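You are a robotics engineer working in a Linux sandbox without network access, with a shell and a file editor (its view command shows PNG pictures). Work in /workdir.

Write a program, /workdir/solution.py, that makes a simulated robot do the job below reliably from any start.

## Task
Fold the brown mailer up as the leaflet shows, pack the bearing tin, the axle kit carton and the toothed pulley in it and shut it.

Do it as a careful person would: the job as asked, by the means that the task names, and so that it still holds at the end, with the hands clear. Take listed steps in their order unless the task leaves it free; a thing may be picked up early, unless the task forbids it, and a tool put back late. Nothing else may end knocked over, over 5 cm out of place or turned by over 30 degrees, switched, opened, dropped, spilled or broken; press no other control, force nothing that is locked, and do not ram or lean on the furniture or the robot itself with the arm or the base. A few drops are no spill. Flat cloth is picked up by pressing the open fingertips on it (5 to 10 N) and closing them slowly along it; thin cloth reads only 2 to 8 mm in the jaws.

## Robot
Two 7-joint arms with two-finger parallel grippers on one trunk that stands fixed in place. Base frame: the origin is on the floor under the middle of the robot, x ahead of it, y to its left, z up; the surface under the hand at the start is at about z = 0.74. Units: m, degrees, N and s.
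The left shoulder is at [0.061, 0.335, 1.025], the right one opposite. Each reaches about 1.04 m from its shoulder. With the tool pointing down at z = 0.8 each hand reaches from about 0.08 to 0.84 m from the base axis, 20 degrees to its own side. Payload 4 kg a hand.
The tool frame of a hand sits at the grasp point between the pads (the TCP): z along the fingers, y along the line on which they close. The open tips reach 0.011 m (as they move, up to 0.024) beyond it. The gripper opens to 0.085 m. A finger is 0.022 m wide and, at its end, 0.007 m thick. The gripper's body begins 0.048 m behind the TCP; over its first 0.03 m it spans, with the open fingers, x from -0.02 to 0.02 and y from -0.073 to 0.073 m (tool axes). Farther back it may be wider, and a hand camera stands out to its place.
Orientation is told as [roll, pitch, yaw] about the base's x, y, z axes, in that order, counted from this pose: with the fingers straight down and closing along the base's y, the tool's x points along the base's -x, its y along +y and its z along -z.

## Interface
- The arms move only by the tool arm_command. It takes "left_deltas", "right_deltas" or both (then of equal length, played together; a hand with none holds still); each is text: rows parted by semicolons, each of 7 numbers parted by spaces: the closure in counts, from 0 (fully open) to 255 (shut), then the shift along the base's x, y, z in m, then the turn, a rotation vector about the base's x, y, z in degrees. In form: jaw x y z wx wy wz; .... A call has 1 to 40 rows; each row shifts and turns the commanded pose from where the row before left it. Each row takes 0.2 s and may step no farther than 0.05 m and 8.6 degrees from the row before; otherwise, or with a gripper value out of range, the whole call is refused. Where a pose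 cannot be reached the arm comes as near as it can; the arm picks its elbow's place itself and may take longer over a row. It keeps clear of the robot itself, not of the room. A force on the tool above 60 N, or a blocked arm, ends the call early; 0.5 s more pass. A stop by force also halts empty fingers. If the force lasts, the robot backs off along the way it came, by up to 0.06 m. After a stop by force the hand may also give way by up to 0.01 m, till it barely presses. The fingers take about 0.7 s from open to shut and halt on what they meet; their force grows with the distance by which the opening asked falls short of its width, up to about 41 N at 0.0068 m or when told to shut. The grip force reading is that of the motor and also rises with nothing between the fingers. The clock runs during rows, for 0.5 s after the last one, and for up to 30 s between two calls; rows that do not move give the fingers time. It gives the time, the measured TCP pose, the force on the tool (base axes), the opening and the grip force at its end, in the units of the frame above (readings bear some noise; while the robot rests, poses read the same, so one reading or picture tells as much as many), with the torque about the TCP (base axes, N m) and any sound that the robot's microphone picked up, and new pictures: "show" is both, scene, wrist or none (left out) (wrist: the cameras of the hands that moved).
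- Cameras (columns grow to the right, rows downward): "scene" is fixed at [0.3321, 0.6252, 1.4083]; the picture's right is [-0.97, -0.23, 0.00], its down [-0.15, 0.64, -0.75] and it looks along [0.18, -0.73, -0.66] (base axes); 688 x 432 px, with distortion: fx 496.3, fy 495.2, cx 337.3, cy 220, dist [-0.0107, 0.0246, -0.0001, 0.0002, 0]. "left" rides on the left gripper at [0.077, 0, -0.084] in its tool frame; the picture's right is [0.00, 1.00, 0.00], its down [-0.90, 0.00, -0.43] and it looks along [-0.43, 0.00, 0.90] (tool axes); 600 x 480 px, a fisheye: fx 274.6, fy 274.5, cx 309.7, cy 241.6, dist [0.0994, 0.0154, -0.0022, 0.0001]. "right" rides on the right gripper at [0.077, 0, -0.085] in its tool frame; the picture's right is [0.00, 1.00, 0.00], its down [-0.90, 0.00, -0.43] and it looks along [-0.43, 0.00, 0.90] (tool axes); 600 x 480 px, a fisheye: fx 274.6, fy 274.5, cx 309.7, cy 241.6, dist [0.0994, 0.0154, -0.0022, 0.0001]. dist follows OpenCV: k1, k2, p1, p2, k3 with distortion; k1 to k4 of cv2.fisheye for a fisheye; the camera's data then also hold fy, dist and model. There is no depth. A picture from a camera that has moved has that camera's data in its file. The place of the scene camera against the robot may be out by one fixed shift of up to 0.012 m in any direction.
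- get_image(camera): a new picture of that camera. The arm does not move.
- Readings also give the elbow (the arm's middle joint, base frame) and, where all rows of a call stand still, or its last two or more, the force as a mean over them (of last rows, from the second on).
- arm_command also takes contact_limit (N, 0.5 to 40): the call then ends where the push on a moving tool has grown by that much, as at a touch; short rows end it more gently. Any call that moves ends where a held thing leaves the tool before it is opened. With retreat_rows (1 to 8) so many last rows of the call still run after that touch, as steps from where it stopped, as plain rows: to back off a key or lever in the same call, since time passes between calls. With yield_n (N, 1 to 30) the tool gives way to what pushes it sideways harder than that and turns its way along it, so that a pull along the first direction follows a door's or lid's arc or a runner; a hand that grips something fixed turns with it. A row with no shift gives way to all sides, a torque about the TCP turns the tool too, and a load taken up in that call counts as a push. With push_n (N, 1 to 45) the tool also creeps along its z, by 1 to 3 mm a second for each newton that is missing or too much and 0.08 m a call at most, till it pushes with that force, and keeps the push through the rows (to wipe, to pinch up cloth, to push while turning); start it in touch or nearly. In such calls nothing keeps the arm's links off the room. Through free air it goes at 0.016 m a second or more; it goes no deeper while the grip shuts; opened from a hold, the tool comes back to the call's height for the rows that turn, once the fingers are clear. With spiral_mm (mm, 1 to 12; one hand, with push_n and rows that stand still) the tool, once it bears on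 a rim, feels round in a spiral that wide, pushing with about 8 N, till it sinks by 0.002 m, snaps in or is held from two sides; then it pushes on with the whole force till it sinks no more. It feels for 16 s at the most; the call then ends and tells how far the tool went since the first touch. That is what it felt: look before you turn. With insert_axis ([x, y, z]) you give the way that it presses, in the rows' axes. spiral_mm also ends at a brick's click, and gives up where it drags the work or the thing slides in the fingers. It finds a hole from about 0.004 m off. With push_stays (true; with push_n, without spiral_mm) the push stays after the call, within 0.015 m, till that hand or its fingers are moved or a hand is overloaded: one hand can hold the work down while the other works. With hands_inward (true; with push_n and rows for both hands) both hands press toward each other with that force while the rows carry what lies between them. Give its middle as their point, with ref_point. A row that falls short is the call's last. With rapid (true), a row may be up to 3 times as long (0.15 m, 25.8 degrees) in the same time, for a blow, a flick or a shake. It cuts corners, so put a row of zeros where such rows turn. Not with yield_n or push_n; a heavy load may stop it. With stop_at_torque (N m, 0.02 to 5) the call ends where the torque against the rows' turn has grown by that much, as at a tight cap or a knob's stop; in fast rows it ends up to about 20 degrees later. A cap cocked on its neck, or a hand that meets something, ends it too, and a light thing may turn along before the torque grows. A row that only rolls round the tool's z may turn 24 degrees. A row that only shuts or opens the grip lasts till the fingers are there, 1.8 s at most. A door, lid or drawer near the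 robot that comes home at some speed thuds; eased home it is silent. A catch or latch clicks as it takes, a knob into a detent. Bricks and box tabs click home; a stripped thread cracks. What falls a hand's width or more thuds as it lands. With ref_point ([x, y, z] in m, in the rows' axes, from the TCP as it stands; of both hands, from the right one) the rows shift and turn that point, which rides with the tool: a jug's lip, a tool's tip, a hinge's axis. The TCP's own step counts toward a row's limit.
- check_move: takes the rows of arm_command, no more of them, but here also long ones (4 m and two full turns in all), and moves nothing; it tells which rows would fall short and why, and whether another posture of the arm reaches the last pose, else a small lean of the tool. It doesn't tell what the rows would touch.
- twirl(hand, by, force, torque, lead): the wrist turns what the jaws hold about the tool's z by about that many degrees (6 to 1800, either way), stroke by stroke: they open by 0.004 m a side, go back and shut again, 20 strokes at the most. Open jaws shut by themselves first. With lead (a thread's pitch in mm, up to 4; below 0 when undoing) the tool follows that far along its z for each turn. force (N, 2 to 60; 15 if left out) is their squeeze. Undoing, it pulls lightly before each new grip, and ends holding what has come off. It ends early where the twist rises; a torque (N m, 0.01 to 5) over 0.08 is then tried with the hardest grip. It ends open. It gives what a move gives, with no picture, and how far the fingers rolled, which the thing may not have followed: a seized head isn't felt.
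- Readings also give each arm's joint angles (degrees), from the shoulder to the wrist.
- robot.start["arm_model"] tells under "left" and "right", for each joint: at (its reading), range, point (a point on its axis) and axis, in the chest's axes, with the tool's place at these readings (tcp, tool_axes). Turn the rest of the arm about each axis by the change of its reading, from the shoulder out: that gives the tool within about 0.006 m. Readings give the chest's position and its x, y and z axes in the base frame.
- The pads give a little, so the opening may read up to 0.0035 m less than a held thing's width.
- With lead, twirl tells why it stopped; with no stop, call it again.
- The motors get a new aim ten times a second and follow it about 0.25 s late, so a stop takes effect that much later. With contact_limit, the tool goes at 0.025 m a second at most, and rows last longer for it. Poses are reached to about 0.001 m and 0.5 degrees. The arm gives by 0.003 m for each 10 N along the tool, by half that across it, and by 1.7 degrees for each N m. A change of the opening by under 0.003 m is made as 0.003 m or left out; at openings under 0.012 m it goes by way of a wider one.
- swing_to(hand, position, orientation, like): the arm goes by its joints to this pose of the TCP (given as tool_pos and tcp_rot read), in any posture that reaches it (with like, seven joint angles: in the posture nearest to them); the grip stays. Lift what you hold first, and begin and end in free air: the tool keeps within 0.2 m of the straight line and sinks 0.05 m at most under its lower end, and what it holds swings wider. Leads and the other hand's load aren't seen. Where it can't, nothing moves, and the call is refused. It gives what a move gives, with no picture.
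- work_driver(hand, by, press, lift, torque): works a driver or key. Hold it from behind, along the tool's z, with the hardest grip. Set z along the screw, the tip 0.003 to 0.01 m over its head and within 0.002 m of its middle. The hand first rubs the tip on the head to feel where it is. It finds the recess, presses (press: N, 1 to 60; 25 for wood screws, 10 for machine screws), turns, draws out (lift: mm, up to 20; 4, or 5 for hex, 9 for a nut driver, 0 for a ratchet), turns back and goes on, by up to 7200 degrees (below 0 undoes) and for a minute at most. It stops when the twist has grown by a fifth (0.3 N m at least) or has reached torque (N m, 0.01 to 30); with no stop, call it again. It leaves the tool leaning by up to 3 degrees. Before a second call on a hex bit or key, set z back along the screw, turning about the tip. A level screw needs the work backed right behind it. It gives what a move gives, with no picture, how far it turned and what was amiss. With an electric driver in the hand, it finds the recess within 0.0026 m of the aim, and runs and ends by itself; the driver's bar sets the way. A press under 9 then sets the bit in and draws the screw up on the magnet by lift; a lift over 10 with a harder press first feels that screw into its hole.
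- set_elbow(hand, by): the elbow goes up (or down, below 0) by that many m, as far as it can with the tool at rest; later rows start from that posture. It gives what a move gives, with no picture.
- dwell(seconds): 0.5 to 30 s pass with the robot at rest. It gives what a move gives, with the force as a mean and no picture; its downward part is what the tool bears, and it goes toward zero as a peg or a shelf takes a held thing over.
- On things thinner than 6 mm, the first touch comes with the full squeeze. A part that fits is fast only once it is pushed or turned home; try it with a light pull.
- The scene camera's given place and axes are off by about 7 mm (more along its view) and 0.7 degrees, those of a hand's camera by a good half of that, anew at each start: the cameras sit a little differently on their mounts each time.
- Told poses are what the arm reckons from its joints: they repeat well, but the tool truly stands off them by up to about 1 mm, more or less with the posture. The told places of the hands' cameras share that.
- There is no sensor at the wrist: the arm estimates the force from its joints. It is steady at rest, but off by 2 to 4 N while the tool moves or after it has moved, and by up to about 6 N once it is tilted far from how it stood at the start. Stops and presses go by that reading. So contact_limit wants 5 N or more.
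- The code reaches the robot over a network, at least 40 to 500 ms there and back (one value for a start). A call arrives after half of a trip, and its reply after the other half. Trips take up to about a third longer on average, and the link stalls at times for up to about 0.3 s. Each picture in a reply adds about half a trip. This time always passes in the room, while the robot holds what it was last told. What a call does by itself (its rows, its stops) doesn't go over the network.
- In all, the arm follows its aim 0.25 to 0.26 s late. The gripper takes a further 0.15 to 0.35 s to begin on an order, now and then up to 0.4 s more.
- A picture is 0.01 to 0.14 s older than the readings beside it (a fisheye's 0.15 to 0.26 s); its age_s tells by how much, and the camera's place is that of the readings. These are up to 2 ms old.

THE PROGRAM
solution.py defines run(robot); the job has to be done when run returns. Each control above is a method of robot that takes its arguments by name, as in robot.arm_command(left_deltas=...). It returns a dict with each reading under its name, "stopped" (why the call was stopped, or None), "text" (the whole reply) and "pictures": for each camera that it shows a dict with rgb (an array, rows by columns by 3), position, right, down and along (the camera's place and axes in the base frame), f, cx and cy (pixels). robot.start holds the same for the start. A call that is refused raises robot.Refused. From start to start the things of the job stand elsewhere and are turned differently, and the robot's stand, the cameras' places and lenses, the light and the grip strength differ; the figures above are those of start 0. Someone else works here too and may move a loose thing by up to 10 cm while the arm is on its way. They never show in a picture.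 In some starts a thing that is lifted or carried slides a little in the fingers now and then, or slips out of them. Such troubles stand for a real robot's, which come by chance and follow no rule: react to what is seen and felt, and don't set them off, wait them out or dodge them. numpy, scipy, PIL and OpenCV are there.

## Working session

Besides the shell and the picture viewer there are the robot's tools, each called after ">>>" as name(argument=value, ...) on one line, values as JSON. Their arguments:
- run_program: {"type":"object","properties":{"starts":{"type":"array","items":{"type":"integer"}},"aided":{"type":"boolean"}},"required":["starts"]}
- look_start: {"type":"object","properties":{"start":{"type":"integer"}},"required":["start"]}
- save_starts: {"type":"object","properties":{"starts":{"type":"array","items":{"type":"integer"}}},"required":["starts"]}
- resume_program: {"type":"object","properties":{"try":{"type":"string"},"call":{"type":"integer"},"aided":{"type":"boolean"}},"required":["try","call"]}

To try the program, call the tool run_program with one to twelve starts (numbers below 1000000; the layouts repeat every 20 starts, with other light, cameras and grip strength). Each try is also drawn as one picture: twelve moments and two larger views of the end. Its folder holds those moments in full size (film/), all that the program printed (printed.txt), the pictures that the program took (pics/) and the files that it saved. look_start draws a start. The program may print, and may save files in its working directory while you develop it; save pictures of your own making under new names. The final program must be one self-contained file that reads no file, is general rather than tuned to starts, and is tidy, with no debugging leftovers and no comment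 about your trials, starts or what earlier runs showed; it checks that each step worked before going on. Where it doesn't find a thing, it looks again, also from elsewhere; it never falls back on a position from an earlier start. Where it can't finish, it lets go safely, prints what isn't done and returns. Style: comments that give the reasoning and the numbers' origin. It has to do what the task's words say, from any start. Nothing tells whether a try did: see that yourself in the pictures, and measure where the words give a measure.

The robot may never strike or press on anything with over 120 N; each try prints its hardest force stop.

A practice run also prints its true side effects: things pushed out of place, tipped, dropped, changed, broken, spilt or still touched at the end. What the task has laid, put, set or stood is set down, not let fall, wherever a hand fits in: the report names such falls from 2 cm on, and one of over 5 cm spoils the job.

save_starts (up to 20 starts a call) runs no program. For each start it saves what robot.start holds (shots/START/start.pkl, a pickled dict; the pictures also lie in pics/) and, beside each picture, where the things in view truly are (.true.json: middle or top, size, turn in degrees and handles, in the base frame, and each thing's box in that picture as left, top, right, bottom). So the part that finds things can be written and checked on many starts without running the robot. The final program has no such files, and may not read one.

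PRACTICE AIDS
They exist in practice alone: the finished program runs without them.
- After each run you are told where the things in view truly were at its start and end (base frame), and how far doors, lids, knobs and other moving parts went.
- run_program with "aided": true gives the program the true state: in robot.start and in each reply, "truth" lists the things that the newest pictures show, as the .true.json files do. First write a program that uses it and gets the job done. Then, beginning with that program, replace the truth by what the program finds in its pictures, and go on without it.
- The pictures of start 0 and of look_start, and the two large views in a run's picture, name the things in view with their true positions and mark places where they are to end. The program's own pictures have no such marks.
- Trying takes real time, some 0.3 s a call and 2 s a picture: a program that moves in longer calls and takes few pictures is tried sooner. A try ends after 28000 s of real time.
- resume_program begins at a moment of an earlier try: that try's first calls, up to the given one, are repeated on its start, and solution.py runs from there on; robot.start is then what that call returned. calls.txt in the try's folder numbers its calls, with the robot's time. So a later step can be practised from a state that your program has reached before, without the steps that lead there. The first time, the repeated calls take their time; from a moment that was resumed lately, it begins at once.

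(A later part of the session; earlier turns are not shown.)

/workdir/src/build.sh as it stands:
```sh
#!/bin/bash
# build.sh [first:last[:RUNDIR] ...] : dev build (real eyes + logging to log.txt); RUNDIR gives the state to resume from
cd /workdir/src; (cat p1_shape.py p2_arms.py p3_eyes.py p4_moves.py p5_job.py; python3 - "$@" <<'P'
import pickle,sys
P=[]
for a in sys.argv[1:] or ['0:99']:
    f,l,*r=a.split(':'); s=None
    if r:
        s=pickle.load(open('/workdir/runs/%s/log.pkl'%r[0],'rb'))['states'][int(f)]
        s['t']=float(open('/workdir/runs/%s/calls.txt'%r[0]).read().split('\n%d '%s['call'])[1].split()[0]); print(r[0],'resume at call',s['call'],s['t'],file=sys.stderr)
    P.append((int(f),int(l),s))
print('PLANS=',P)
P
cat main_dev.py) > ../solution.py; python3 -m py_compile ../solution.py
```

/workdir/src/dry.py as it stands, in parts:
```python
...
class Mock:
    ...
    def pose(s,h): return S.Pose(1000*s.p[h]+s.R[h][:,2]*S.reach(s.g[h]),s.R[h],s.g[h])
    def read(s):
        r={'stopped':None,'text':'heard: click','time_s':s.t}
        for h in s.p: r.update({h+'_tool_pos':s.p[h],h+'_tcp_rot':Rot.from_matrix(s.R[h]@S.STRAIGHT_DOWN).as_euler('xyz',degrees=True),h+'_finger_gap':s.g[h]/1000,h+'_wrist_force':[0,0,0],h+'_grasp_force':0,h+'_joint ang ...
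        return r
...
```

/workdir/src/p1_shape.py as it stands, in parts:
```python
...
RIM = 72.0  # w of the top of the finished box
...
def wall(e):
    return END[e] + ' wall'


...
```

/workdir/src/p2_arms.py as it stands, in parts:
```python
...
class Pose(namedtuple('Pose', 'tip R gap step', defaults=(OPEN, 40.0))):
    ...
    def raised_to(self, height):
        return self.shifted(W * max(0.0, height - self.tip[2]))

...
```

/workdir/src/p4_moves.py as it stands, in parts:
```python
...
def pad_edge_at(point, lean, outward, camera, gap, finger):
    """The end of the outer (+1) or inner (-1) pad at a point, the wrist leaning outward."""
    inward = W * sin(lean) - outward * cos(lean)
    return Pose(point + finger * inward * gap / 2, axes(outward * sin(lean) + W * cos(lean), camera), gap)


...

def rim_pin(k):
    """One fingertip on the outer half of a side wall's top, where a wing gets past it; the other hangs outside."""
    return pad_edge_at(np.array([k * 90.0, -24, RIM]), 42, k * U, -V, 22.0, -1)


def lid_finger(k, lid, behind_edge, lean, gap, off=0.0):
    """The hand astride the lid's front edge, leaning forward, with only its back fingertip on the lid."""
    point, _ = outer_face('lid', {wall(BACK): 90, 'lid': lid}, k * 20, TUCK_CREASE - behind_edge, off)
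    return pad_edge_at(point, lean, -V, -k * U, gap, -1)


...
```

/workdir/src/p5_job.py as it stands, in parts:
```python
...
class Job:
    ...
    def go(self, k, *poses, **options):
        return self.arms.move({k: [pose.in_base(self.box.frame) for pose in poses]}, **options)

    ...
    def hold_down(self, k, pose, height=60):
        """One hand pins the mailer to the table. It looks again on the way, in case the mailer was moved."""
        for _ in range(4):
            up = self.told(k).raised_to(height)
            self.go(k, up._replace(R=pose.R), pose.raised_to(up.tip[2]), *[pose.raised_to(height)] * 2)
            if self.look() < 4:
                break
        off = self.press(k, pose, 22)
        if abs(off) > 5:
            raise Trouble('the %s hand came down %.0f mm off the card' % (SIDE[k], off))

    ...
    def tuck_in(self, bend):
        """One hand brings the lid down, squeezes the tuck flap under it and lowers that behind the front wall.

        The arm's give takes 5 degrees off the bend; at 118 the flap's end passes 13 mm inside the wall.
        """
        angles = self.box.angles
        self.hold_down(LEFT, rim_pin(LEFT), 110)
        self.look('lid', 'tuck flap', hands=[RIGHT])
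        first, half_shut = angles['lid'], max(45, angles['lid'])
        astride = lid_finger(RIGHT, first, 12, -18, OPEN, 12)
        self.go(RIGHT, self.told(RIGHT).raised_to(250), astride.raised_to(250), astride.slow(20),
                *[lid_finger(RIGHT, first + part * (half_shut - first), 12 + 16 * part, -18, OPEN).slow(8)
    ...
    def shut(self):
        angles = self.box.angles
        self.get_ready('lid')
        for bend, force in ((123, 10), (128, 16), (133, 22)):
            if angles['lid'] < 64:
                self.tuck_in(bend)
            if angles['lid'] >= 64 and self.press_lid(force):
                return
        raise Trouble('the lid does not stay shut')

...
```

View /workdir/runs/048_start68/film.png

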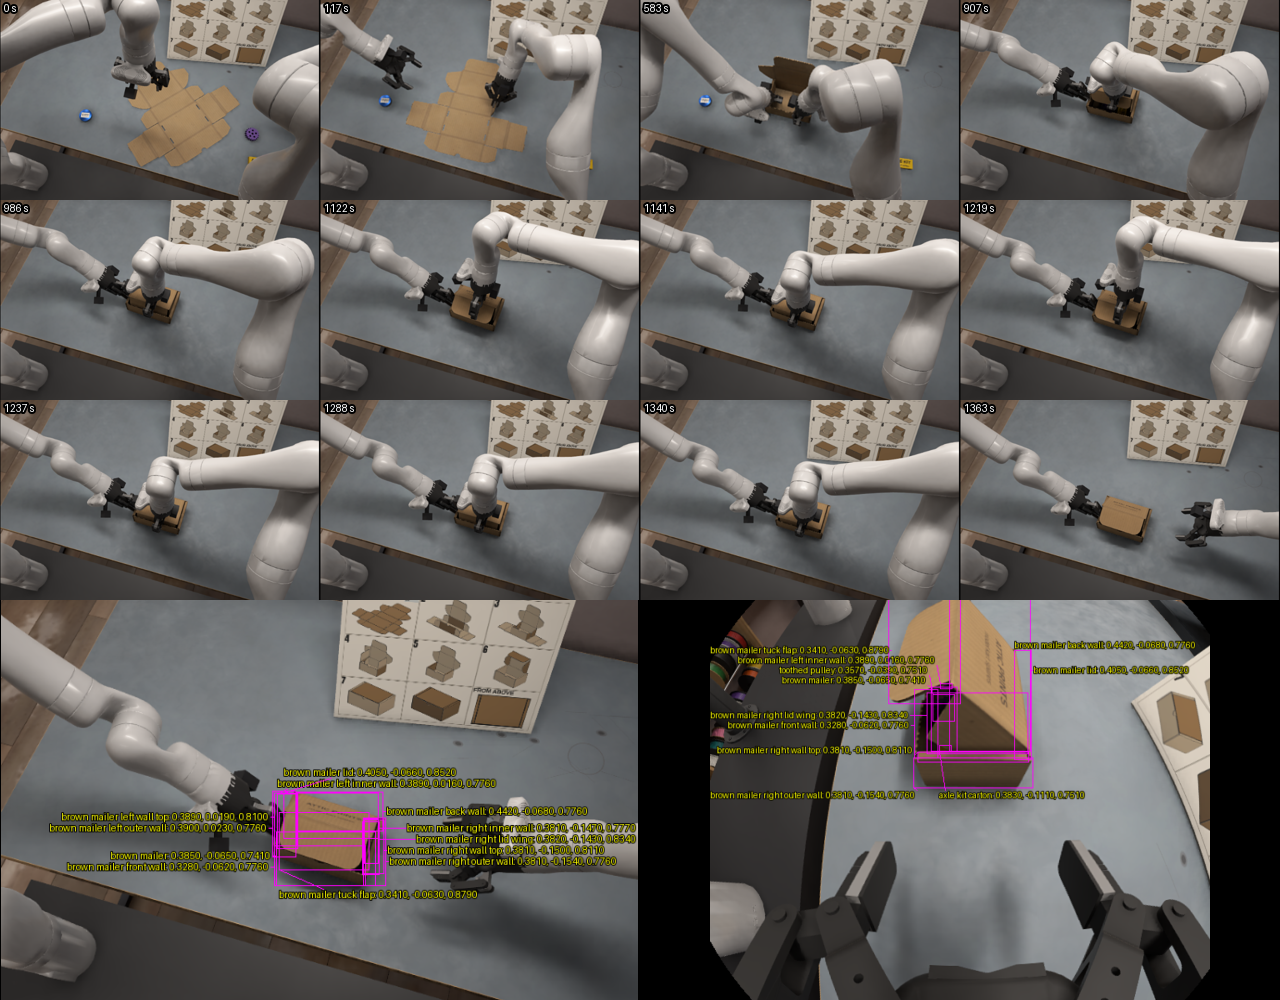

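```bash
cd /workdir; cat dev/sh.py | head -20; grep -n "" runs/048_start68/calls.txt | sed -n '425,470p' | cut -d: -f2 | tr '\n' '|'; ls runs/048_start68/pics | grep png | sed -n '1,400p' | tr '\n' ' ' | tail -c 2500; for s in 64 65 66 67 69 70 71; do echo "-- $s"; sed -n '/== 14/,$p' runs/048_start$s/log.txt | grep -v STOP | sed 's/tuck_in<shut //; s/peek ([^)]*)//' | tr '\n' '|' | cut -c1-900; echo; done
```

```text
import sys,cv2,numpy as np
# sheet out.png cols scale files...
out,cols,sc=sys.argv[1],int(sys.argv[2]),float(sys.argv[3]); ims=[]
for f in sys.argv[4:]:
    crop=None
    if '@' in f: f,c=f.split('@'); crop=list(map(int,c.split(',')))
    im=cv2.imread(f)
    if crop: im=im[crop[1]:crop[3],crop[0]:crop[2]]
    W=int(600*sc);H=int(480*sc); s=min(W/im.shape[1],H/im.shape[0]); im=cv2.resize(im,None,fx=s,fy=s,interpolation=cv2.INTER_CUBIC if s>1 else cv2.INTER_AREA)
    c=np.zeros((H,W,3),np.uint8); c[:im.shape[0],:im.shape[1]]=im[:H,:W]; cv2.putText(c,f.split('/')[-1][:-4],(4,16),0,.5,(0,255,255),1); ims.append(c)
while len(ims)%cols: ims.append(np.zeros_like(ims[0]))
cv2.imwrite(out,np.vstack([np.hstack(ims[i:i+cols]) for i in range(0,len(ims),cols)]))
425 1033.0 s get_image|426 1033.5 s get_image|427 1034.1 s get_image|428 1036.2 s arm_command|429 1036.5 s get_image|430 1037.1 s get_image|431 1037.6 s get_image|432 1041.2 s arm_command|433 1042.5 s arm_command|434 1046.5 s arm_command|435 1046.8 s get_image|436 1047.4 s get_image|437 1048.0 s get_image|438 1048.5 s get_image|439 1054.0 s arm_command|440 1054.3 s get_image|441 1054.8 s get_image|442 1056.8 s arm_command|443 1058.7 s arm_command|444 1059.0 s get_image|445 1066.3 s arm_command|446 1066.7 s get_image|447 1067.2 s get_image|448 1067.8 s get_image|449 1073.7 s arm_command|450 1074.0 s get_image|451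 1074.6 s get_image|452 1075.2 s get_image|453 1077.7 s arm_command|454 1078.0 s get_image|455 1078.6 s get_image|456 1079.1 s get_image|457 1081.1 s arm_command|458 1081.5 s get_image|459 1082.0 s get_image|460 1082.5 s get_image|461 1084.7 s arm_command|462 1085.0 s get_image|463 1085.6 s get_image|464 1086.1 s get_image|465 1089.7 s arm_command|466 1090.9 s arm_command|467 1094.9 s arm_command|468 1095.2 s get_image|469 1095.8 s get_image|470 1096.5 s get_image|.png 425_right.png 428_right.png 429_left.png 430_scene.png 432_right.png 433_left.png 434_scene.png 436_right.png 437_left.png 438_scene.png 440_right.png 441_left.png 442_scene.png 444_right.png 445_left.png 446_scene.png 450_right.png 451_left.png 452_right.png 453_left.png 455_right.png 456_left.png 459_right.png 461_right.png 462_left.png 463_scene.png 465_right.png 466_left.png 467_scene.png 469_right.png 470_left.png 471_scene.png 473_right.png 474_left.png 475_scene.png 477_right.png 478_left.png 479_scene.png 483_right.png 484_left.png 485_right.png 486_left.png 488_right.png 489_left.png 492_right.png 494_right.png 495_left.png 496_scene.png 498_right.png 499_left.png 500_scene.png 502_right.png 503_left.png 504_scene.png 506_right.png 507_left.png 508_scene.png 510_right.png 511_left.png 512_scene.png 516_right.png 517_left.png 518_right.png 519_left.png 522_right.png 523_left.png 525_right.png 526_left.png 529_right.png 531_right.png 532_left.png 533_scene.png 535_right.png 536_left.png 537_scene.png 539_right.png 540_left.png 541_scene.png 543_right.png 544_left.png 545_scene.png 547_right.png 548_left.png 549_scene.png 553_right.png 554_left.png 555_right.png 556_left.png 558_right.png 559_left.png 562_right.png 564_right.png 565_left.png 566_scene.png 568_right.png 569_left.png 570_scene.png 572_right.png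 573_left.png 574_scene.png 576_right.png 577_left.png 578_scene.png 580_right.png 581_left.png 582_scene.png 586_right.png 587_left.png 588_right.png 589_left.png 591_right.png 592_left.png 595_right.png 597_right.png 598_left.png 599_scene.png 601_right.png 602_left.png 603_scene.png 605_right.png 606_left.png 607_scene.png 609_right.png 610_left.png 611_scene.png 613_right.png 614_left.png 615_scene.png 619_right.png 620_left.png 621_right.png 622_left.png 625_right.png 626_left.png 628_right.png 629_left.png 632_right.png 634_right.png 635_left.png 636_scene.png 638_right.png 639_left.png 640_scene.png 642_right.png 643_left.png 644_scene.png 646_right.png 647_left.png 648_scene.png 650_right.png 651_left.png 652_scene.png 656_right.png 657_left.png 658_right.png 659_left.png 661_right.png 662_left.png 665_right.png 667_right.png 668_left.png 669_scene.png 671_right.png 672_left.png 673_scene.png 675_right.png 676_left.png 677_scene.png 679_right.png 680_left.png 681_scene.png 683_right.png 684_left.png 685_scene.png 689_right.png 690_left.png 691_right.png 692_left.png 694_right.png 695_left.png 698_right.png 699_left.png 700_scene.png -- 64
== 14 shut the lid t=798 call=346|#348 get_ready<shut 0% (465 0 -92) err -1.2 1.2 0.5 |#351 hold_down<tuck_in 0% (466 0 -92) err -0.3 1.3 0.1 |#354 0% (466 -2 -92) err 0.1 2.1 0.1 BW=91/90|half [3.6 1.9 3.5] [-2.9  6.3 23.1]|#358  err -0.9 3.1 0.1 lid=-2/43|bent 42.5 43.417868953111416 [0.5 1.7 0.7]|#362  err -0.9 3.1 0.1 TF=65/120|tucked 42.8 [ 2.5  1.2 -0.9]|#366  err -0.9 3.1 0.1 lid=-2/64|freed [ 1.8 -0.3  1. ]|#370  err -0.9 4.1 0.1 lid=-2/67 TF=65/106|down [1.5 2.3 2.6]|#374  err -0.9 4.1 0.1 lid=-2/86 TF=65/94|#380 0% (466 -5 -91)  lid=86/86 TF=90/94|lid [  8.  -38.6  68.5] [-0.7 -4.   8.9]|#387 press_lid<shut 0% (466 -4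 -91)  lid=90/92 TF=90/88 RIW=90/90|DONE t=872|

-- 65
== 14 shut the lid t=790 call=332|#334 get_ready<shut 0% (473 -9 -91) err -0.3 -0.7 -0.2 |#337 hold_down<tuck_in 0% (473 -8 -91) err 0.5 0.2 -0.0 |#340 0% (475 -13 -91) err 0.6 -0.2 -0.2 |half [ 1.7 -1.2  2.8] [ 1.3  7.7 20.7]|#344  err -0.4 0.8 -0.2 lid=-1/42|bent 43.3 43.417868953111416 [-1.3 -0.6  0.3]|#348  err -0.4 0.8 -0.2 TF=69/122|tucked 44.1 [ 2.3 -1.5  0.8]|#352  err -0.4 1.8 -0.2 lid=-1/63|freed [ 1.7 -1.3  2.9]|#356  err -0.4 1.8 -0.2 lid=-1/67 TF=69/106|down [1.3 0.2 3.6]|#360  err -0.4 1.8 -0.2 lid=-1/86 TF=69/94|#366 0% (474 -16 -91)  lid=85/86 TF=90/94|lid [  8.2 -39.3  68.5] [-0.1 -3.9  9.5]|#373 press_lid<shut 0% (475 -15 -91)  lid=90/92 TF=90/88|DONE t=864|

-- 66
== 14 shut the lid t=834 call=323|#325 get_ready<shut 0% (474 -1 -91) err 0.5 -0.2 0.4 |#328 hold_down<tuck_in 0% (474 -1 -91) err 1.1 0.4 0.2 |#331 0% (475 -5 -91) err 0.8 0.5 0.0 |half [ 1.5 -0.8  3. ] [-2.8  7.8 21. ]|#335  err 0.8 1.5 0.0 lid=-2/42|bent 43.9 43.417868953111416 [ 2.9 -0.1  2. ]|#339  err 0.8 1.5 0.0 TF=67/121|tucked 43.9 [3.9 0.  4.4]|#343  err 0.8 1.5 0.0 lid=-2/63 RLW=85/89|freed [ 1.9 -1.2  2.8]|#347  err 0.8 1.5 0.0 lid=-2/67 TF=67/106|down [1.6 0.6 3.6]|#351  err 0.8 1.5 0.0 lid=-2/85 TF=67/94|#357 0% (475 -7 -91)  lid=85/85 TF=90/94|lid [  9.  -39.1  68.5] [-0.3 -4.3  8.8]|#364 press_lid<shut 0% (475 -7 -91)  lid=90/92 TF=90/88|DONE t=917|

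-- 67
== 14 shut the lid t=970 call=380|#382 get_ready<shut 0% (474 -5 -90) err 0.4 -1.3 -0.2 |#385 hold_down<tuck_in 0% (475 -5 -90) err 1.2 -1.0 -0.3 |#388 0% (475 -10 -90) err 0.4 -0.8 -0.4 |half [1.5 1.6 2.6] [-2.7 10.4 19.6]|#392  err 0.4 -0.8 -0.4 lid=-2/41|bent 43.2 43.417868953111416 [-1.6  2.6  1.9]|#396  err 0.4 0.2 -0.4 TF=69/123|tucked 43.6 [1.8 4.  2.2]|#400  err 0.4 0.2 -0.4 lid=-2/62|freed [2.  1.7 2.7]|#404  err 0.4 0.2 -0.4 lid=-2/66 TF=69/106|down [ 3.5  0.7 12.4]|#408  err 0.4 0.2 -0.4 lid=-2/78 TF=69/100 LLW=94/98|#414 0% (475 -11 -90)  lid=78/78 TF=91/100 LLW=94/93|lid [  7.8 -38.4  67.9] [-0.4 -1.1  9. ]|#421 press_lid<shut 0% (476 -11 -90)  lid=90/92 TF=90/88|DONE t=1058|

-- 69
== 14 shut the lid t=872 call=331|#333 get_ready<shut 0% (473 -4 -90) err -0.9 -0.0 0.2 |#336 hold_down<tuck_in 0% (474 -4 -90) err 0.0 0.4 -0.2 |#339 0% (475 -7 -90) err -0.4 -0.2 -0.4 |half [4.1 1.9 0.1] [-1.1  7.6 20.8]|#343  err -0.4 0.8 -0.4 lid=-1/43|bent 44.1 43.417868953111416 [-1.1  1.6  1.3]|#347  err -0.4 0.8 -0.4 TF=68/120|tucked 44.8 [1.6 0.4 4.8]|#351  err -0.4 1.8 -0.4 BW=90/91 lid=-1/64|freed [ 3.  -2.3  1.7]|#355  err -0.4 1.8 -0.4 lid=-1/67 TF=68/105|down [2.2 0.  3.8]|#359  err -0.4 1.8 -0.4 lid=-1/86 TF=68/93|#365 0% (474 -9 -90)  lid=85/86 TF=90/93|lid [  8.9 -38.5  68.4] [-1.4 -4.1  9.7]|#372 press_lid<shut 0% (474 -9 -90)  lid=90/92 TF=90/88|DONE t=958|

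-- 70
== 14 shut the lid t=793 call=332|#334 get_ready<shut 0% (467 -2 -89) err -0.2 0.5 0.1 |#337 hold_down<tuck_in 0% (468 -2 -89) err 0.7 1.0 -0.2 |#340 0% (469 -7 -90) err -0.3 -0.4 -0.5 TF=71|half [1.6 0.1 2.5] [-3.6  8.8 19.6]|#344  err -0.3 0.6 -0.5 BW=90/91 lid=-1/43 TF=71/67 LWT=90/94|bent 42.7 43.417868953111416 [-0.9 -1.2  2.3]|#348  err -0.3 0.6 -0.5 TF=71/122|tucked 43.0 [ 1.4 -1.2  3.3]|#352  err -0.3 0.6 -0.5 lid=-1/64|freed [ 0.6 -0.9  0.7]|#356  err -0.3 0.6 -0.5 TF=71/106|down [-0.1  0.6  4.2]|#360  err -0.3 0.6 -0.5 lid=-1/86 TF=71/94|#366 0% (468 -7 -89)  lid=85/86 TF=90/94|lid [  8.6 -38.8  68.7] [-0.9 -4.6  8.5]|#373 press_lid<shut 0% (469 -7 -89)  lid=90/91 TF=90/88|DONE t=870|

-- 71
== 14 shut the lid t=806 call=323|#325 get_ready<shut 0% (475 -5 -91) err 0.8 -0.5 -0.0 |#328 hold_down<tuck_in 0% (475 -5 -91) err 1.1 -0.6 -0.1 |#331 0% (476 -9 -91) err 1.4 -0.9 -0.1 |half [2.5 2.7 2.5] [ 1.5  6.5 22.5]|#335  err 0.4 2.1 -0.1 BW=90/91 lid=-2/42|bent 42.4 43.417868953111416 [-2.   0.8  2.9]|#339  err 0.4 2.1 -0.1 TF=67/121|tucked 43.2 [2.7 2.6 2.1]|#343  err 0.4 2.1 -0.1 lid=-2/63|freed [0.6 0.8 3.2]|#347  err 0.4 2.1 -0.1 lid=-2/66 TF=67/106|down [-0.3  1.3  4.6]|#351  err 0.4 2.1 -0.1 lid=-2/85 TF=67/94|#357 0% (477 -13 -91)  lid=85/85 TF=90/94|lid [  8.3 -38.7  68.3] [-2.  -1.7  8.5]|#364 press_lid<shut 0% (477 -12 -91)  lid=90/91 TF=90/88|DONE t=883|
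```

```bash
cd /workdir/runs/048_start68/pics; ls | grep png | awk -F_ '$1>=415 && $1<=446' | tr '\n' ' '; cd /workdir; P=runs/048_start68/pics; python3 dev/sh.py /tmp/a.png 3 0.8 $P/429_left.png $P/437_left.png $P/445_left.png $P/436_right.png $P/444_right.png $P/438_scene.png@220,100,520,340
```

```text
418_right.png 419_left.png 421_right.png 422_left.png 425_right.png 428_right.png 429_left.png 430_scene.png 432_right.png 433_left.png 434_scene.png 436_right.png 437_left.png 438_scene.png 440_right.png 441_left.png 442_scene.png 444_right.png 445_left.png 446_scene.png 
```

View /tmp/a.png

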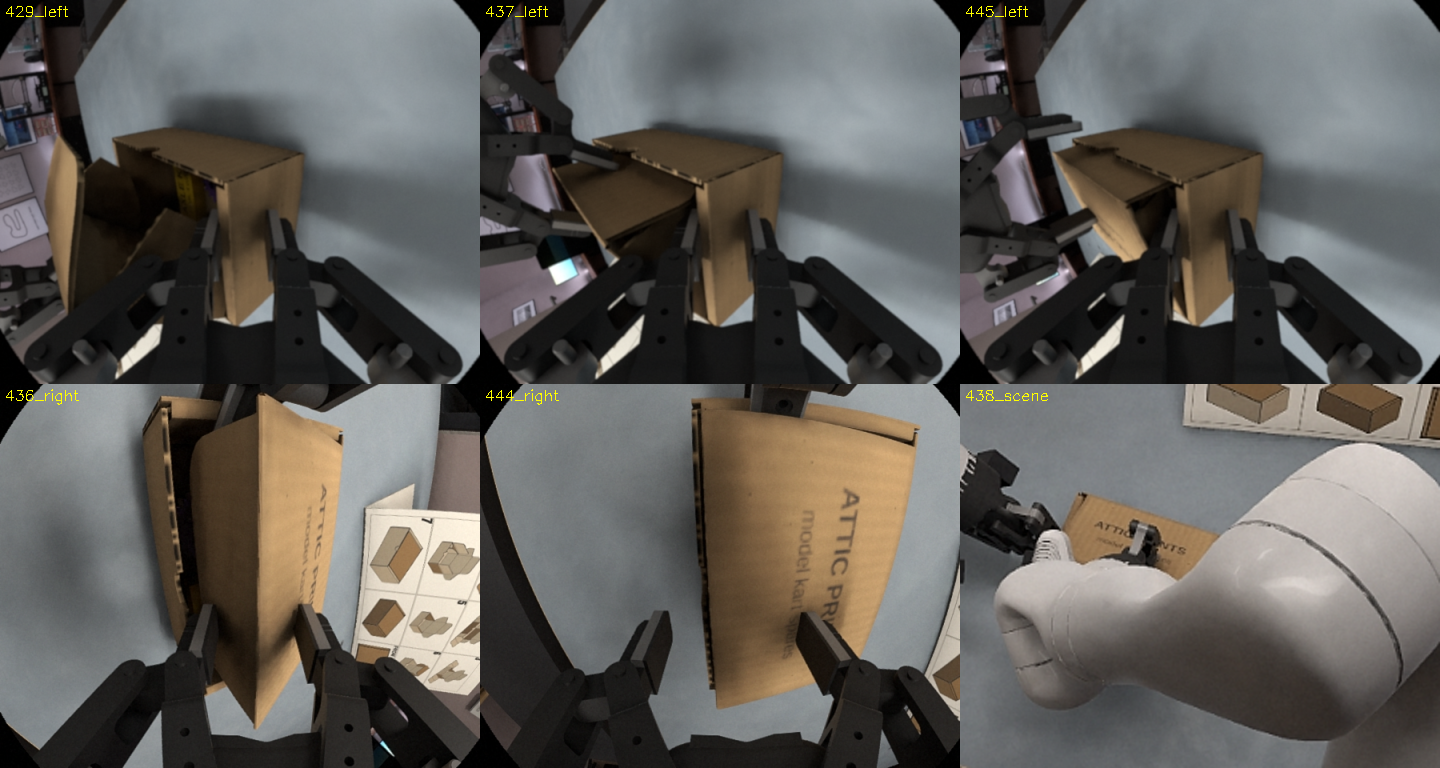

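```bash
cd /workdir; awk '$1>=327 && $1<=372' runs/048_start68/joints.txt | cut -c1-200; P=runs/048_start68/pics; python3 dev/sh.py /tmp/a.png 3 0.8 $P/419_left.png $P/422_left.png $P/451_left.png $P/453_left.png $P/456_left.png $P/455_right.png; sed -n 445,460p runs/048_start68/calls.txt | tr '\n' '|'
```

```text
327 arm_command hold_down<tuck_in [-42  58 -71 122  32  23 140] [ 316  573 1254] [0 0 0] [-50  45 -53 114 -16  42 108] [ 244 -559 1326] [-1 -1  0]
330 arm_command press<hold_down [-39  61 -64 123  34  17 143] [ 339  564 1236] [0 3 2] [-50  45 -53 114 -16  42 108] [ 244 -559 1326] [-1 -1  0]
331 arm_command bear_down<press [-37  61 -62 123  35  15 142] [ 347  558 1231] [-2 11 15] [-50  45 -53 114 -16  42 108] [ 244 -559 1326] [-1 -1  0]
333 arm_command tuck_in<shut [-37  62 -62 123  35  15 142] [ 349  558 1229] [-2 10 19] [ 16  44 -34  81  11  74  42] [ 342 -258 1329] [2 0 4]
337 arm_command tuck_in<shut [-37  62 -62 123  35  15 142] [ 349  557 1230] [-1 10 19] [ 27  32 -24 103  29  44  22] [ 256 -235 1385] [-2  0  2]
341 arm_command tuck_in<shut [-37  62 -62 123  35  15 142] [ 349  557 1229] [-1  9 17] [ 61  30   4 122  70  26 -32] [ 167 -148 1389] [5 0 5]
345 arm_command tuck_in<shut [-37  62 -62 123  35  15 142] [ 350  557 1229] [-1 10 18] [ 18  38 -37  99  29  51  23] [ 308 -257 1357] [3 0 6]
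349 arm_command tuck_in<shut [-37  62 -62 123  35  15 142] [ 349  558 1228] [-1 13 19] [ 19  39 -35 101  31  48  21] [ 311 -251 1354] [ 8 -2 18]
353 arm_command withdraw<tuck_in [-37  62 -62 123  35  14 142] [ 350  558 1228] [-1  9 20] [-57  54 -68 114   6  40  87] [ 238 -618 1275] [-1 -1 -2]
354 arm_command withdraw<tuck_in [-51  50 -60 116  -6  37  97] [ 253  586 1298] [ 0 -1  0] [-57  54 -68 114   6  39  87] [ 238 -618 1275] [-1 -1 -2]
359 arm_command hold_down<tuck_in [-41  58 -71 121  32  23 140] [ 322  570 1251] [-2  0 -2] [-57  54 -68 114   6  39  87] [ 238 -618 1275] [-2  0 -2]
362 arm_command hold_down<tuck_in [-40  61 -72 116  30  30 147] [ 333  574 1233] [-2  2 -1] [-57  54 -68 114   6  39  87] [ 238 -618 1275] [-2  0 -2]
365 arm_command press<hold_down [-38  65 -67 117  34  25 147] [ 352  571 1209] [ 2  2 -2] [-57  54 -68 114   6  39  87] [ 238 -618 1275] [-2  0 -1]
366 arm_command bear_down<press [-35  66 -64 117  35  22 146] [ 367  555 1204] [0 0 4] [-57  54 -68 114   6  39  87] [ 238 -618 1275] [-2  0 -1]
367 arm_command withdraw<let_go [-34  65 -63 117  36  21 145] [ 370  548 1208] [-2 10 18] [-60  53 -68 119   4  34  86] [ 219 -620 1285] [-2 -1 -1]
368 arm_command let_go [-40  64 -69 117  34  28 147] [ 340  581 1214] [-2 -1 -1] [-60  53 -68 119   4  34  86] [ 220 -620 1285] [-1  0 -1]
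369 arm_command let_go [-47  63 -76 115  31  36 150] [ 305  611 1220] [-2 -2 -2] [-60  53 -68 119   4  34  86] [ 220 -620 1285] [-1 -1 -1]
370 arm_command withdraw<let_go [-49  50 -59 110  -5  43  98] [ 265  578 1297] [-2  0 -1] [-60  53 -68 119   4  34  86] [ 220 -620 1285] [-1 -2 -2]
445 1066.3 s arm_command|446 1066.7 s get_image|447 1067.2 s get_image|448 1067.8 s get_image|449 1073.7 s arm_command|450 1074.0 s get_image|451 1074.6 s get_image|452 1075.2 s get_image|453 1077.7 s arm_command|454 1078.0 s get_image|455 1078.6 s get_image|456 1079.1 s get_image|457 1081.1 s arm_command|458 1081.5 s get_image|459 1082.0 s get_image|460 1082.5 s get_image|
```

View /tmp/a.png

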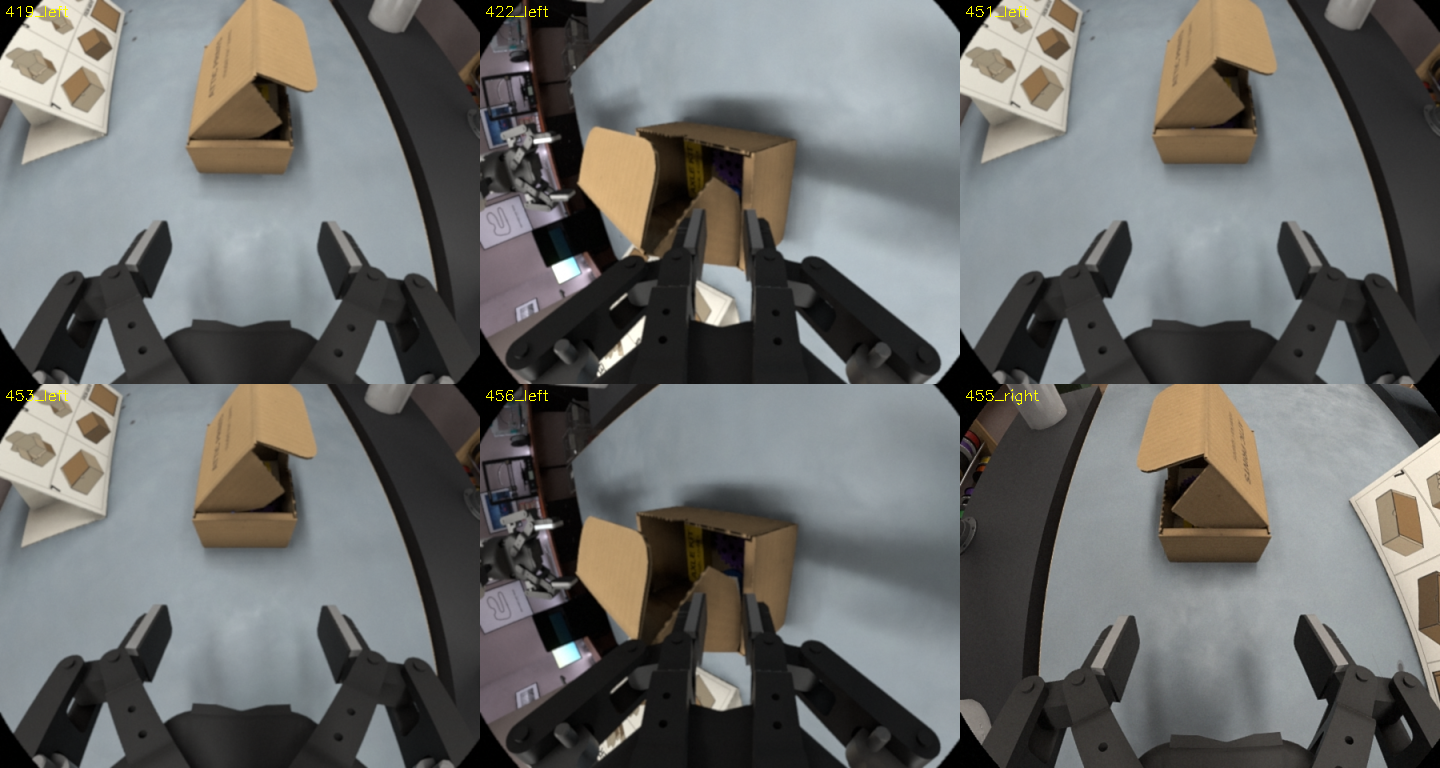

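```bash
cd /workdir/runs/048_start68/pics; ls | grep png | awk -F_ '$1>=370 && $1<=420' | tr '\n' ' '; cd /workdir; L=($(ls runs/048_start68/pics/*scene.png)); for i in 4 5 6 7 8 9; do echo ${L[$i]}; done
```

```text
370_left.png 371_right.png 372_left.png 374_right.png 375_left.png 378_right.png 381_right.png 382_left.png 383_scene.png 385_right.png 386_left.png 387_scene.png 389_right.png 390_left.png 391_scene.png 393_right.png 394_left.png 395_scene.png 397_right.png 398_left.png 399_scene.png 402_right.png 403_left.png 404_right.png 405_left.png 407_right.png 408_left.png 410_right.png 411_left.png 418_right.png 419_left.png runs/048_start68/pics/383_scene.png
runs/048_start68/pics/387_scene.png
runs/048_start68/pics/391_scene.png
runs/048_start68/pics/395_scene.png
runs/048_start68/pics/399_scene.png
runs/048_start68/pics/430_scene.png
```

```bash
cd /workdir; P=runs/048_start68/pics; python3 dev/sh.py /tmp/a.png 3 0.8 $P/382_left.png@120,100,440,420 $P/390_left.png@120,100,440,420 $P/398_left.png@120,100,440,420 $P/403_left.png $P/405_left.png $P/408_left.png
```

```text
(no output)
```

View /tmp/a.png

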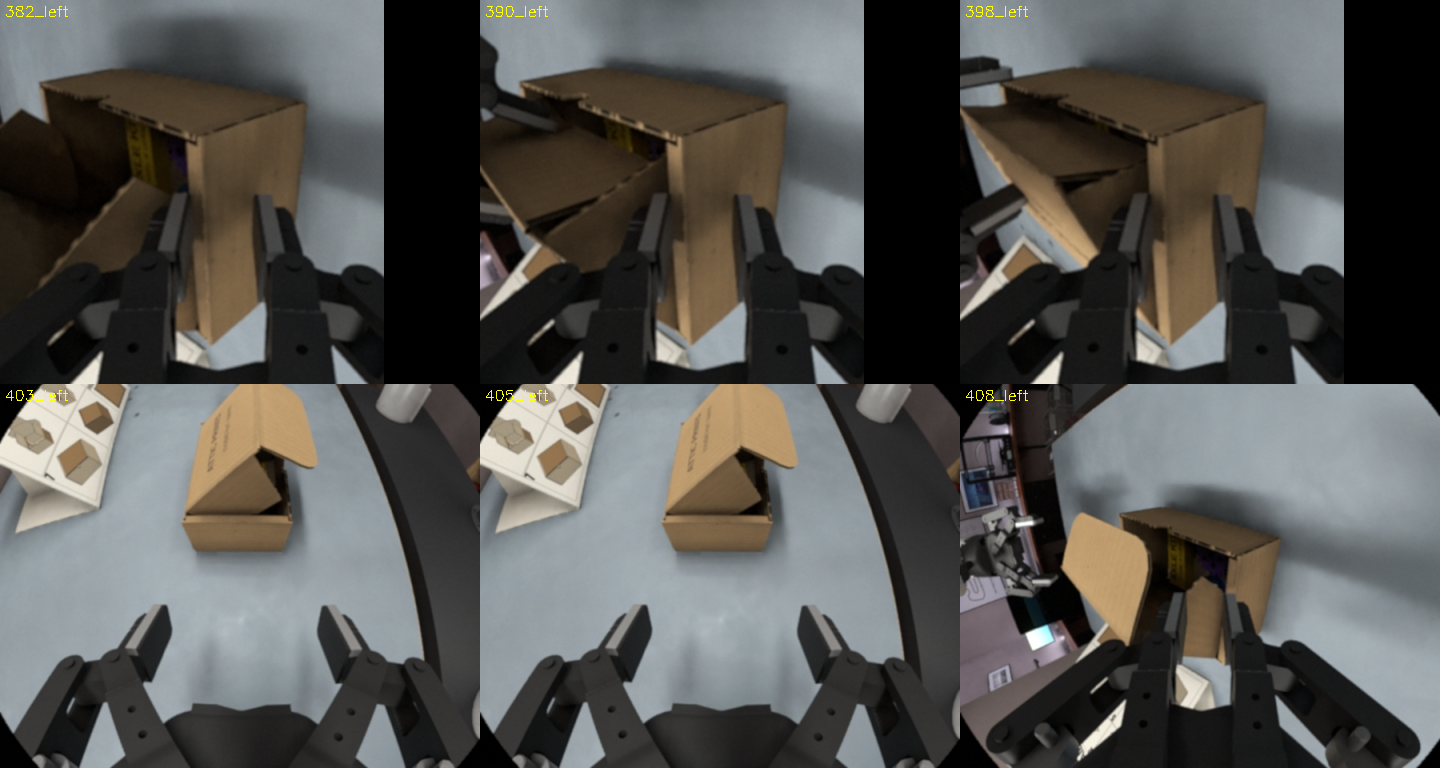

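```bash
cd /workdir; python3 - <<'P'
s=open('src/p4_moves.py').read()
i=s.index('def rim_pin'); j=s.index('def lid_finger')
s=s[:i]+'''def rim_pin(k):
    """One fingertip on a side wall's top. The other catches on its outside, so both stay out of the wing's way."""
    return pad_edge_at(np.array([k * 93.0, -24, RIM]), 45, k * U, -V, 6.5, -1)


'''+s[j:]
open('src/p4_moves.py','w').write(s)
s=open('src/p5_job.py').read()
s=s.replace("self.go(k, up._replace(R=pose.R), pose.raised_to(up.tip[2])","self.go(k, pose._replace(tip=up.tip), pose.raised_to(up.tip[2])")
s=s.replace("((123, 10), (128, 16), (133, 22))","((120, 10), (124, 16), (128, 22))")
s=s.replace("The arm's give takes 5 degrees off the bend; at 118 the flap's end passes 13 mm inside the wall.","Bent by 118 degrees the flap's end passes 13 mm inside the wall; past 125 it may jam between the wings.")
open('src/p5_job.py','w').write(s)
P
src/build.sh 14:14:048_start68 14:14:048_start67
```

```text
048_start68 resume at call 324 876.8
048_start67 resume at call 380 970.8
```

>>> resume_program(try="048_start68", call=324, aided=true)

```text
start 68: the program ran to its end; ended at 961 s after 41 calls; force stops 0; side effects: none; picture: runs/049_start68/film.png
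truly, at the start (base frame, m): brown mailer middle [0.401, -0.146, 0.741], turned -42.0 degrees; bearing tin middle [0.325, 0.238, 0.748], turned -79.0 degrees; brown mailer inside top [0.404, -0.143, 0.743], turned -42.0 degrees; axle kit carton middle [0.325, -0.444, 0.748], turned -83.0 degrees; toothed pulley middle [0.426, -0.4, 0.748], turned -69.0 degrees; brown mailer left back ear middle [0.379, -0.006, 0.741], turned to 0.0 degrees (shut 90.0, open 0.0); brown mailer left lid wing middle [0.445, 0.057, 0.741], turned to 0.0 degrees (shut 90.0, open 0.0); brown mailer left outer wall middle [0.309, -0.064, 0.741], turned to -0.0 degrees (shut 90.0, open 0.0); brown mailer left wall top middle [0.281, -0.038, 0.741], turned to 0.0 degrees (shut 90.0, open 0.0); brown mailer back wall middle [0.462, -0.078, 0.741], turned to -0.0 degrees (shut 90.0, open 0.0); brown mailer left inner wall middle [0.253, -0.014, 0.741], turned to 0.0 degrees (shut 90.0, open 0.0); brown mailer lid middle [0.521, -0.011, 0.741], turned to -0.0 degrees (shut 90.0, open 0.0); brown mailer right front ear middle [0.423, -0.286, 0.741], turned to -0.0 degrees (shut 90.0, open 0.0); brown mailer right inner wall middle [0.549, -0.278, 0.741], turned to 0.0 degrees (shut 90.0, open 0.0); brown mailer left front ear middle [0.259, -0.139, 0.741], turned to -0.0 degrees (shut 90.0, open 0.0); brown mailer right wall top middle [0.521, -0.253, 0.741], turned to 0.0 degrees (shut 90.0, open 0.0)
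truly, at the end (base frame, m): brown mailer left wall top middle [0.442, 0.076, 0.81], turned to 93.4 degrees (shut 90.0, open 0.0); brown mailer right wall top middle [0.444, -0.094, 0.811], turned to 89.9 degrees (shut 90.0, open 0.0); brown mailer left outer wall middle [0.442, 0.079, 0.776], turned to 89.6 degrees (shut 90.0, open 0.0); brown mailer left inner wall middle [0.442, 0.072, 0.776], turned to 86.0 degrees (shut 90.0, open 0.0); brown mailer left lid wing middle [0.444, 0.067, 0.783], turned to 92.8 degrees (shut 90.0, open 0.0); brown mailer right outer wall middle [0.444, -0.098, 0.776], turned to 89.6 degrees (shut 90.0, open 0.0); brown mailer right lid wing middle [0.446, -0.086, 0.783], turned to 89.2 degrees (shut 90.0, open 0.0); brown mailer right inner wall middle [0.444, -0.09, 0.777], turned to 89.5 degrees (shut 90.0, open 0.0); brown mailer lid middle [0.444, -0.009, 0.808], turned to 91.5 degrees (shut 90.0, open 0.0); brown mailer front wall middle [0.386, -0.01, 0.776], turned to 89.4 degrees (shut 90.0, open 0.0); brown mailer back wall middle [0.499, -0.008, 0.776], turned to 90.9 degrees (shut 90.0, open 0.0); mailer leaflet middle [0.798, -0.191, 0.873], turned -80.0 degrees
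truly, parts that move: brown mailer left back ear turns from 90 (shut) to 0 (open) degrees: 0 at the start, -18.9 to 163.3 on the way, 90.7 at the end; brown mailer left lid wing turns from 90 (shut) to 0 (open) degrees: 0 at the start, 0 to 155.8 on the way, 92.8 at the end; brown mailer left outer wall turns from 90 (shut) to 0 (open) degrees: -0 at the start, -1.9 to 90.4 on the way, 89.6 at the end; brown mailer left wall top turns from 90 (shut) to 0 (open) degrees: 0 at the start, -0.4 to 99 on the way, 93.4 at the end; brown mailer back wall turns from 90 (shut) to 0 (open) degrees: -0 at the start, -0 to 144.5 on the way, 90.9 at the end; brown mailer left inner wall turns from 90 (shut) to 0 (open) degrees: 0 at the start, 0 to 109.3 on the way, 86 at the end; brown mailer lid turns from 90 (shut) to 0 (open) degrees: -0 at the start, -1.1 to 91.5 on the way, 91.5 at the end; brown mailer right front ear turns from 90 (shut) to 0 (open) degrees: -0 at the start, -25.8 to 163.2 on the way, 89.5 at the end
DONE
```

```bash
cd /workdir; ls; ls src; cat src/final.sh; cat runs/049_start68/log.txt | tail -80
```

```text
__pycache__
dev
pics
runs
shots
solution.py
src
start0
build.sh
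dry.py
final.sh
final_043.py
final_044.py
good_028.py
good_037.py
good_039.py
keep044
main_dev.py
old_p5.py
p1_shape.py
p2_arms.py
p3_eyes.py
p4_moves.py
p5_job.py
p6_run.py
stub_eyes.py
sub.py
x1.py
x2.py
#!/bin/bash
cd /workdir/src; cat p1_shape.py p2_arms.py p3_eyes.py p4_moves.py p5_job.py p6_run.py | grep -v '# DEV' > ../solution.py; python3 -m py_compile ../solution.py
awk 'length>120 {print FNR": "$0}' ../solution.py
python3 - <<'P'
import ast,re,collections
s=open('/workdir/solution.py').read(); t=ast.parse(s)
used=collections.Counter([n.id for n in ast.walk(t) if isinstance(n,ast.Name) and isinstance(n.ctx,ast.Load)]+[n.attr for n in ast.walk(t) if isinstance(n,ast.Attribute) and isinstance(n.ctx,ast.Load)])
for n in ast.walk(t):
    if isinstance(n,(ast.FunctionDef,ast.ClassDef)) and not used[n.name] and not n.name.startswith('__'): print('unused def',n.name)
    if isinstance(n,ast.Name) and isinstance(n.ctx,ast.Store) and not used[n.id] and n.id!='_': print('unused name',n.id,n.lineno)
    if isinstance(n,ast.Attribute) and isinstance(n.ctx,ast.Store) and not used[n.attr]: print('unused attr',n.attr,n.lineno)
    if isinstance(n,(ast.Import,ast.ImportFrom)):
        for a in n.names:
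            if not used[a.asname or a.name]: print('unused import',a.name)
    if isinstance(n,ast.FunctionDef):
        loads={m.id for m in ast.walk(n) if isinstance(m,ast.Name) and isinstance(m.ctx,ast.Load)}
        for m in ast.walk(n):
            if isinstance(m,ast.Name) and isinstance(m.ctx,ast.Store) and m.id not in loads and m.id!='_': print('unused local',n.name,m.id)
            if isinstance(m,ast.arg) and m.arg not in loads and m.arg!='self': print('unused arg',n.name,m.arg)
import builtins,symtable
def walk(tb):
    for sy in tb.get_symbols():
        if sy.is_global() and sy.is_referenced() and sy.get_name() not in G and not hasattr(builtins,sy.get_name()): print('undefined',sy.get_name(),tb.get_name())
    for c in tb.get_children(): walk(c)
top=symtable.symtable(s,'s','exec'); G={x.get_name() for x in top.get_symbols() if x.is_assigned() or x.is_imported() or x.is_namespace()}; walk(top)
P
wc -l ../solution.py
== 14 shut the lid t=877 call=324
#326 get_ready<shut 0% (443 -4 -89) err 0.8 -0.7 0.7 BW=89 FW=91 TF=69 RBE=90 RFE=90/90 ROW=90/90 RWT=90/90 RIW=90/89 RLW=89/89 LBE=90/90 LFE=90/90 LOW=90/90 LWT=90/91 LIW=90/89 LLW=94/93
#329 hold_down<tuck_in 0% (443 -3 -90) err 1.4 -0.3 0.5 FW=91/90 TF=69/68
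#332 tuck_in<shut 0% (444 -6 -90) err 0.9 0.1 0.3 BW=90/89 TF=72
half [2.1 0.4 3.7] [-3.4  8.  21.7]
#336 tuck_in<shut peek (444 -6 -90) err 0.9 1.1 -0.7 lid=-1/42 TF=72/68 LWT=90/94 LIW=90/86
bent 45.6 45.305479557830886 [-1.6 -0.7  2.3]
#340 tuck_in<shut peek (444 -6 -90) err 0.9 1.1 -0.7 TF=72/118
tucked 46.0 [1.7 1.6 1.4]
#344 tuck_in<shut peek (444 -6 -90) err 0.9 2.1 -0.7 lid=-1/62
freed [ 1.3 -0.7  1.4]
#348 tuck_in<shut peek (444 -6 -90) err 0.9 2.1 -0.7 lid=-1/66 TF=72/106
down [0.8 0.5 2.4]
#352 tuck_in<shut peek (444 -6 -90) err 0.9 2.1 -0.7 lid=-1/85 TF=72/94
#358 tuck_in<shut 0% (444 -10 -89)  lid=85/85 TF=90/94
lid [  9.3 -38.   68.1] [-0.1 -3.7  9.5]
#365 press_lid<shut 0% (444 -10 -89)  lid=90/92 TF=90/88
DONE t=960
```

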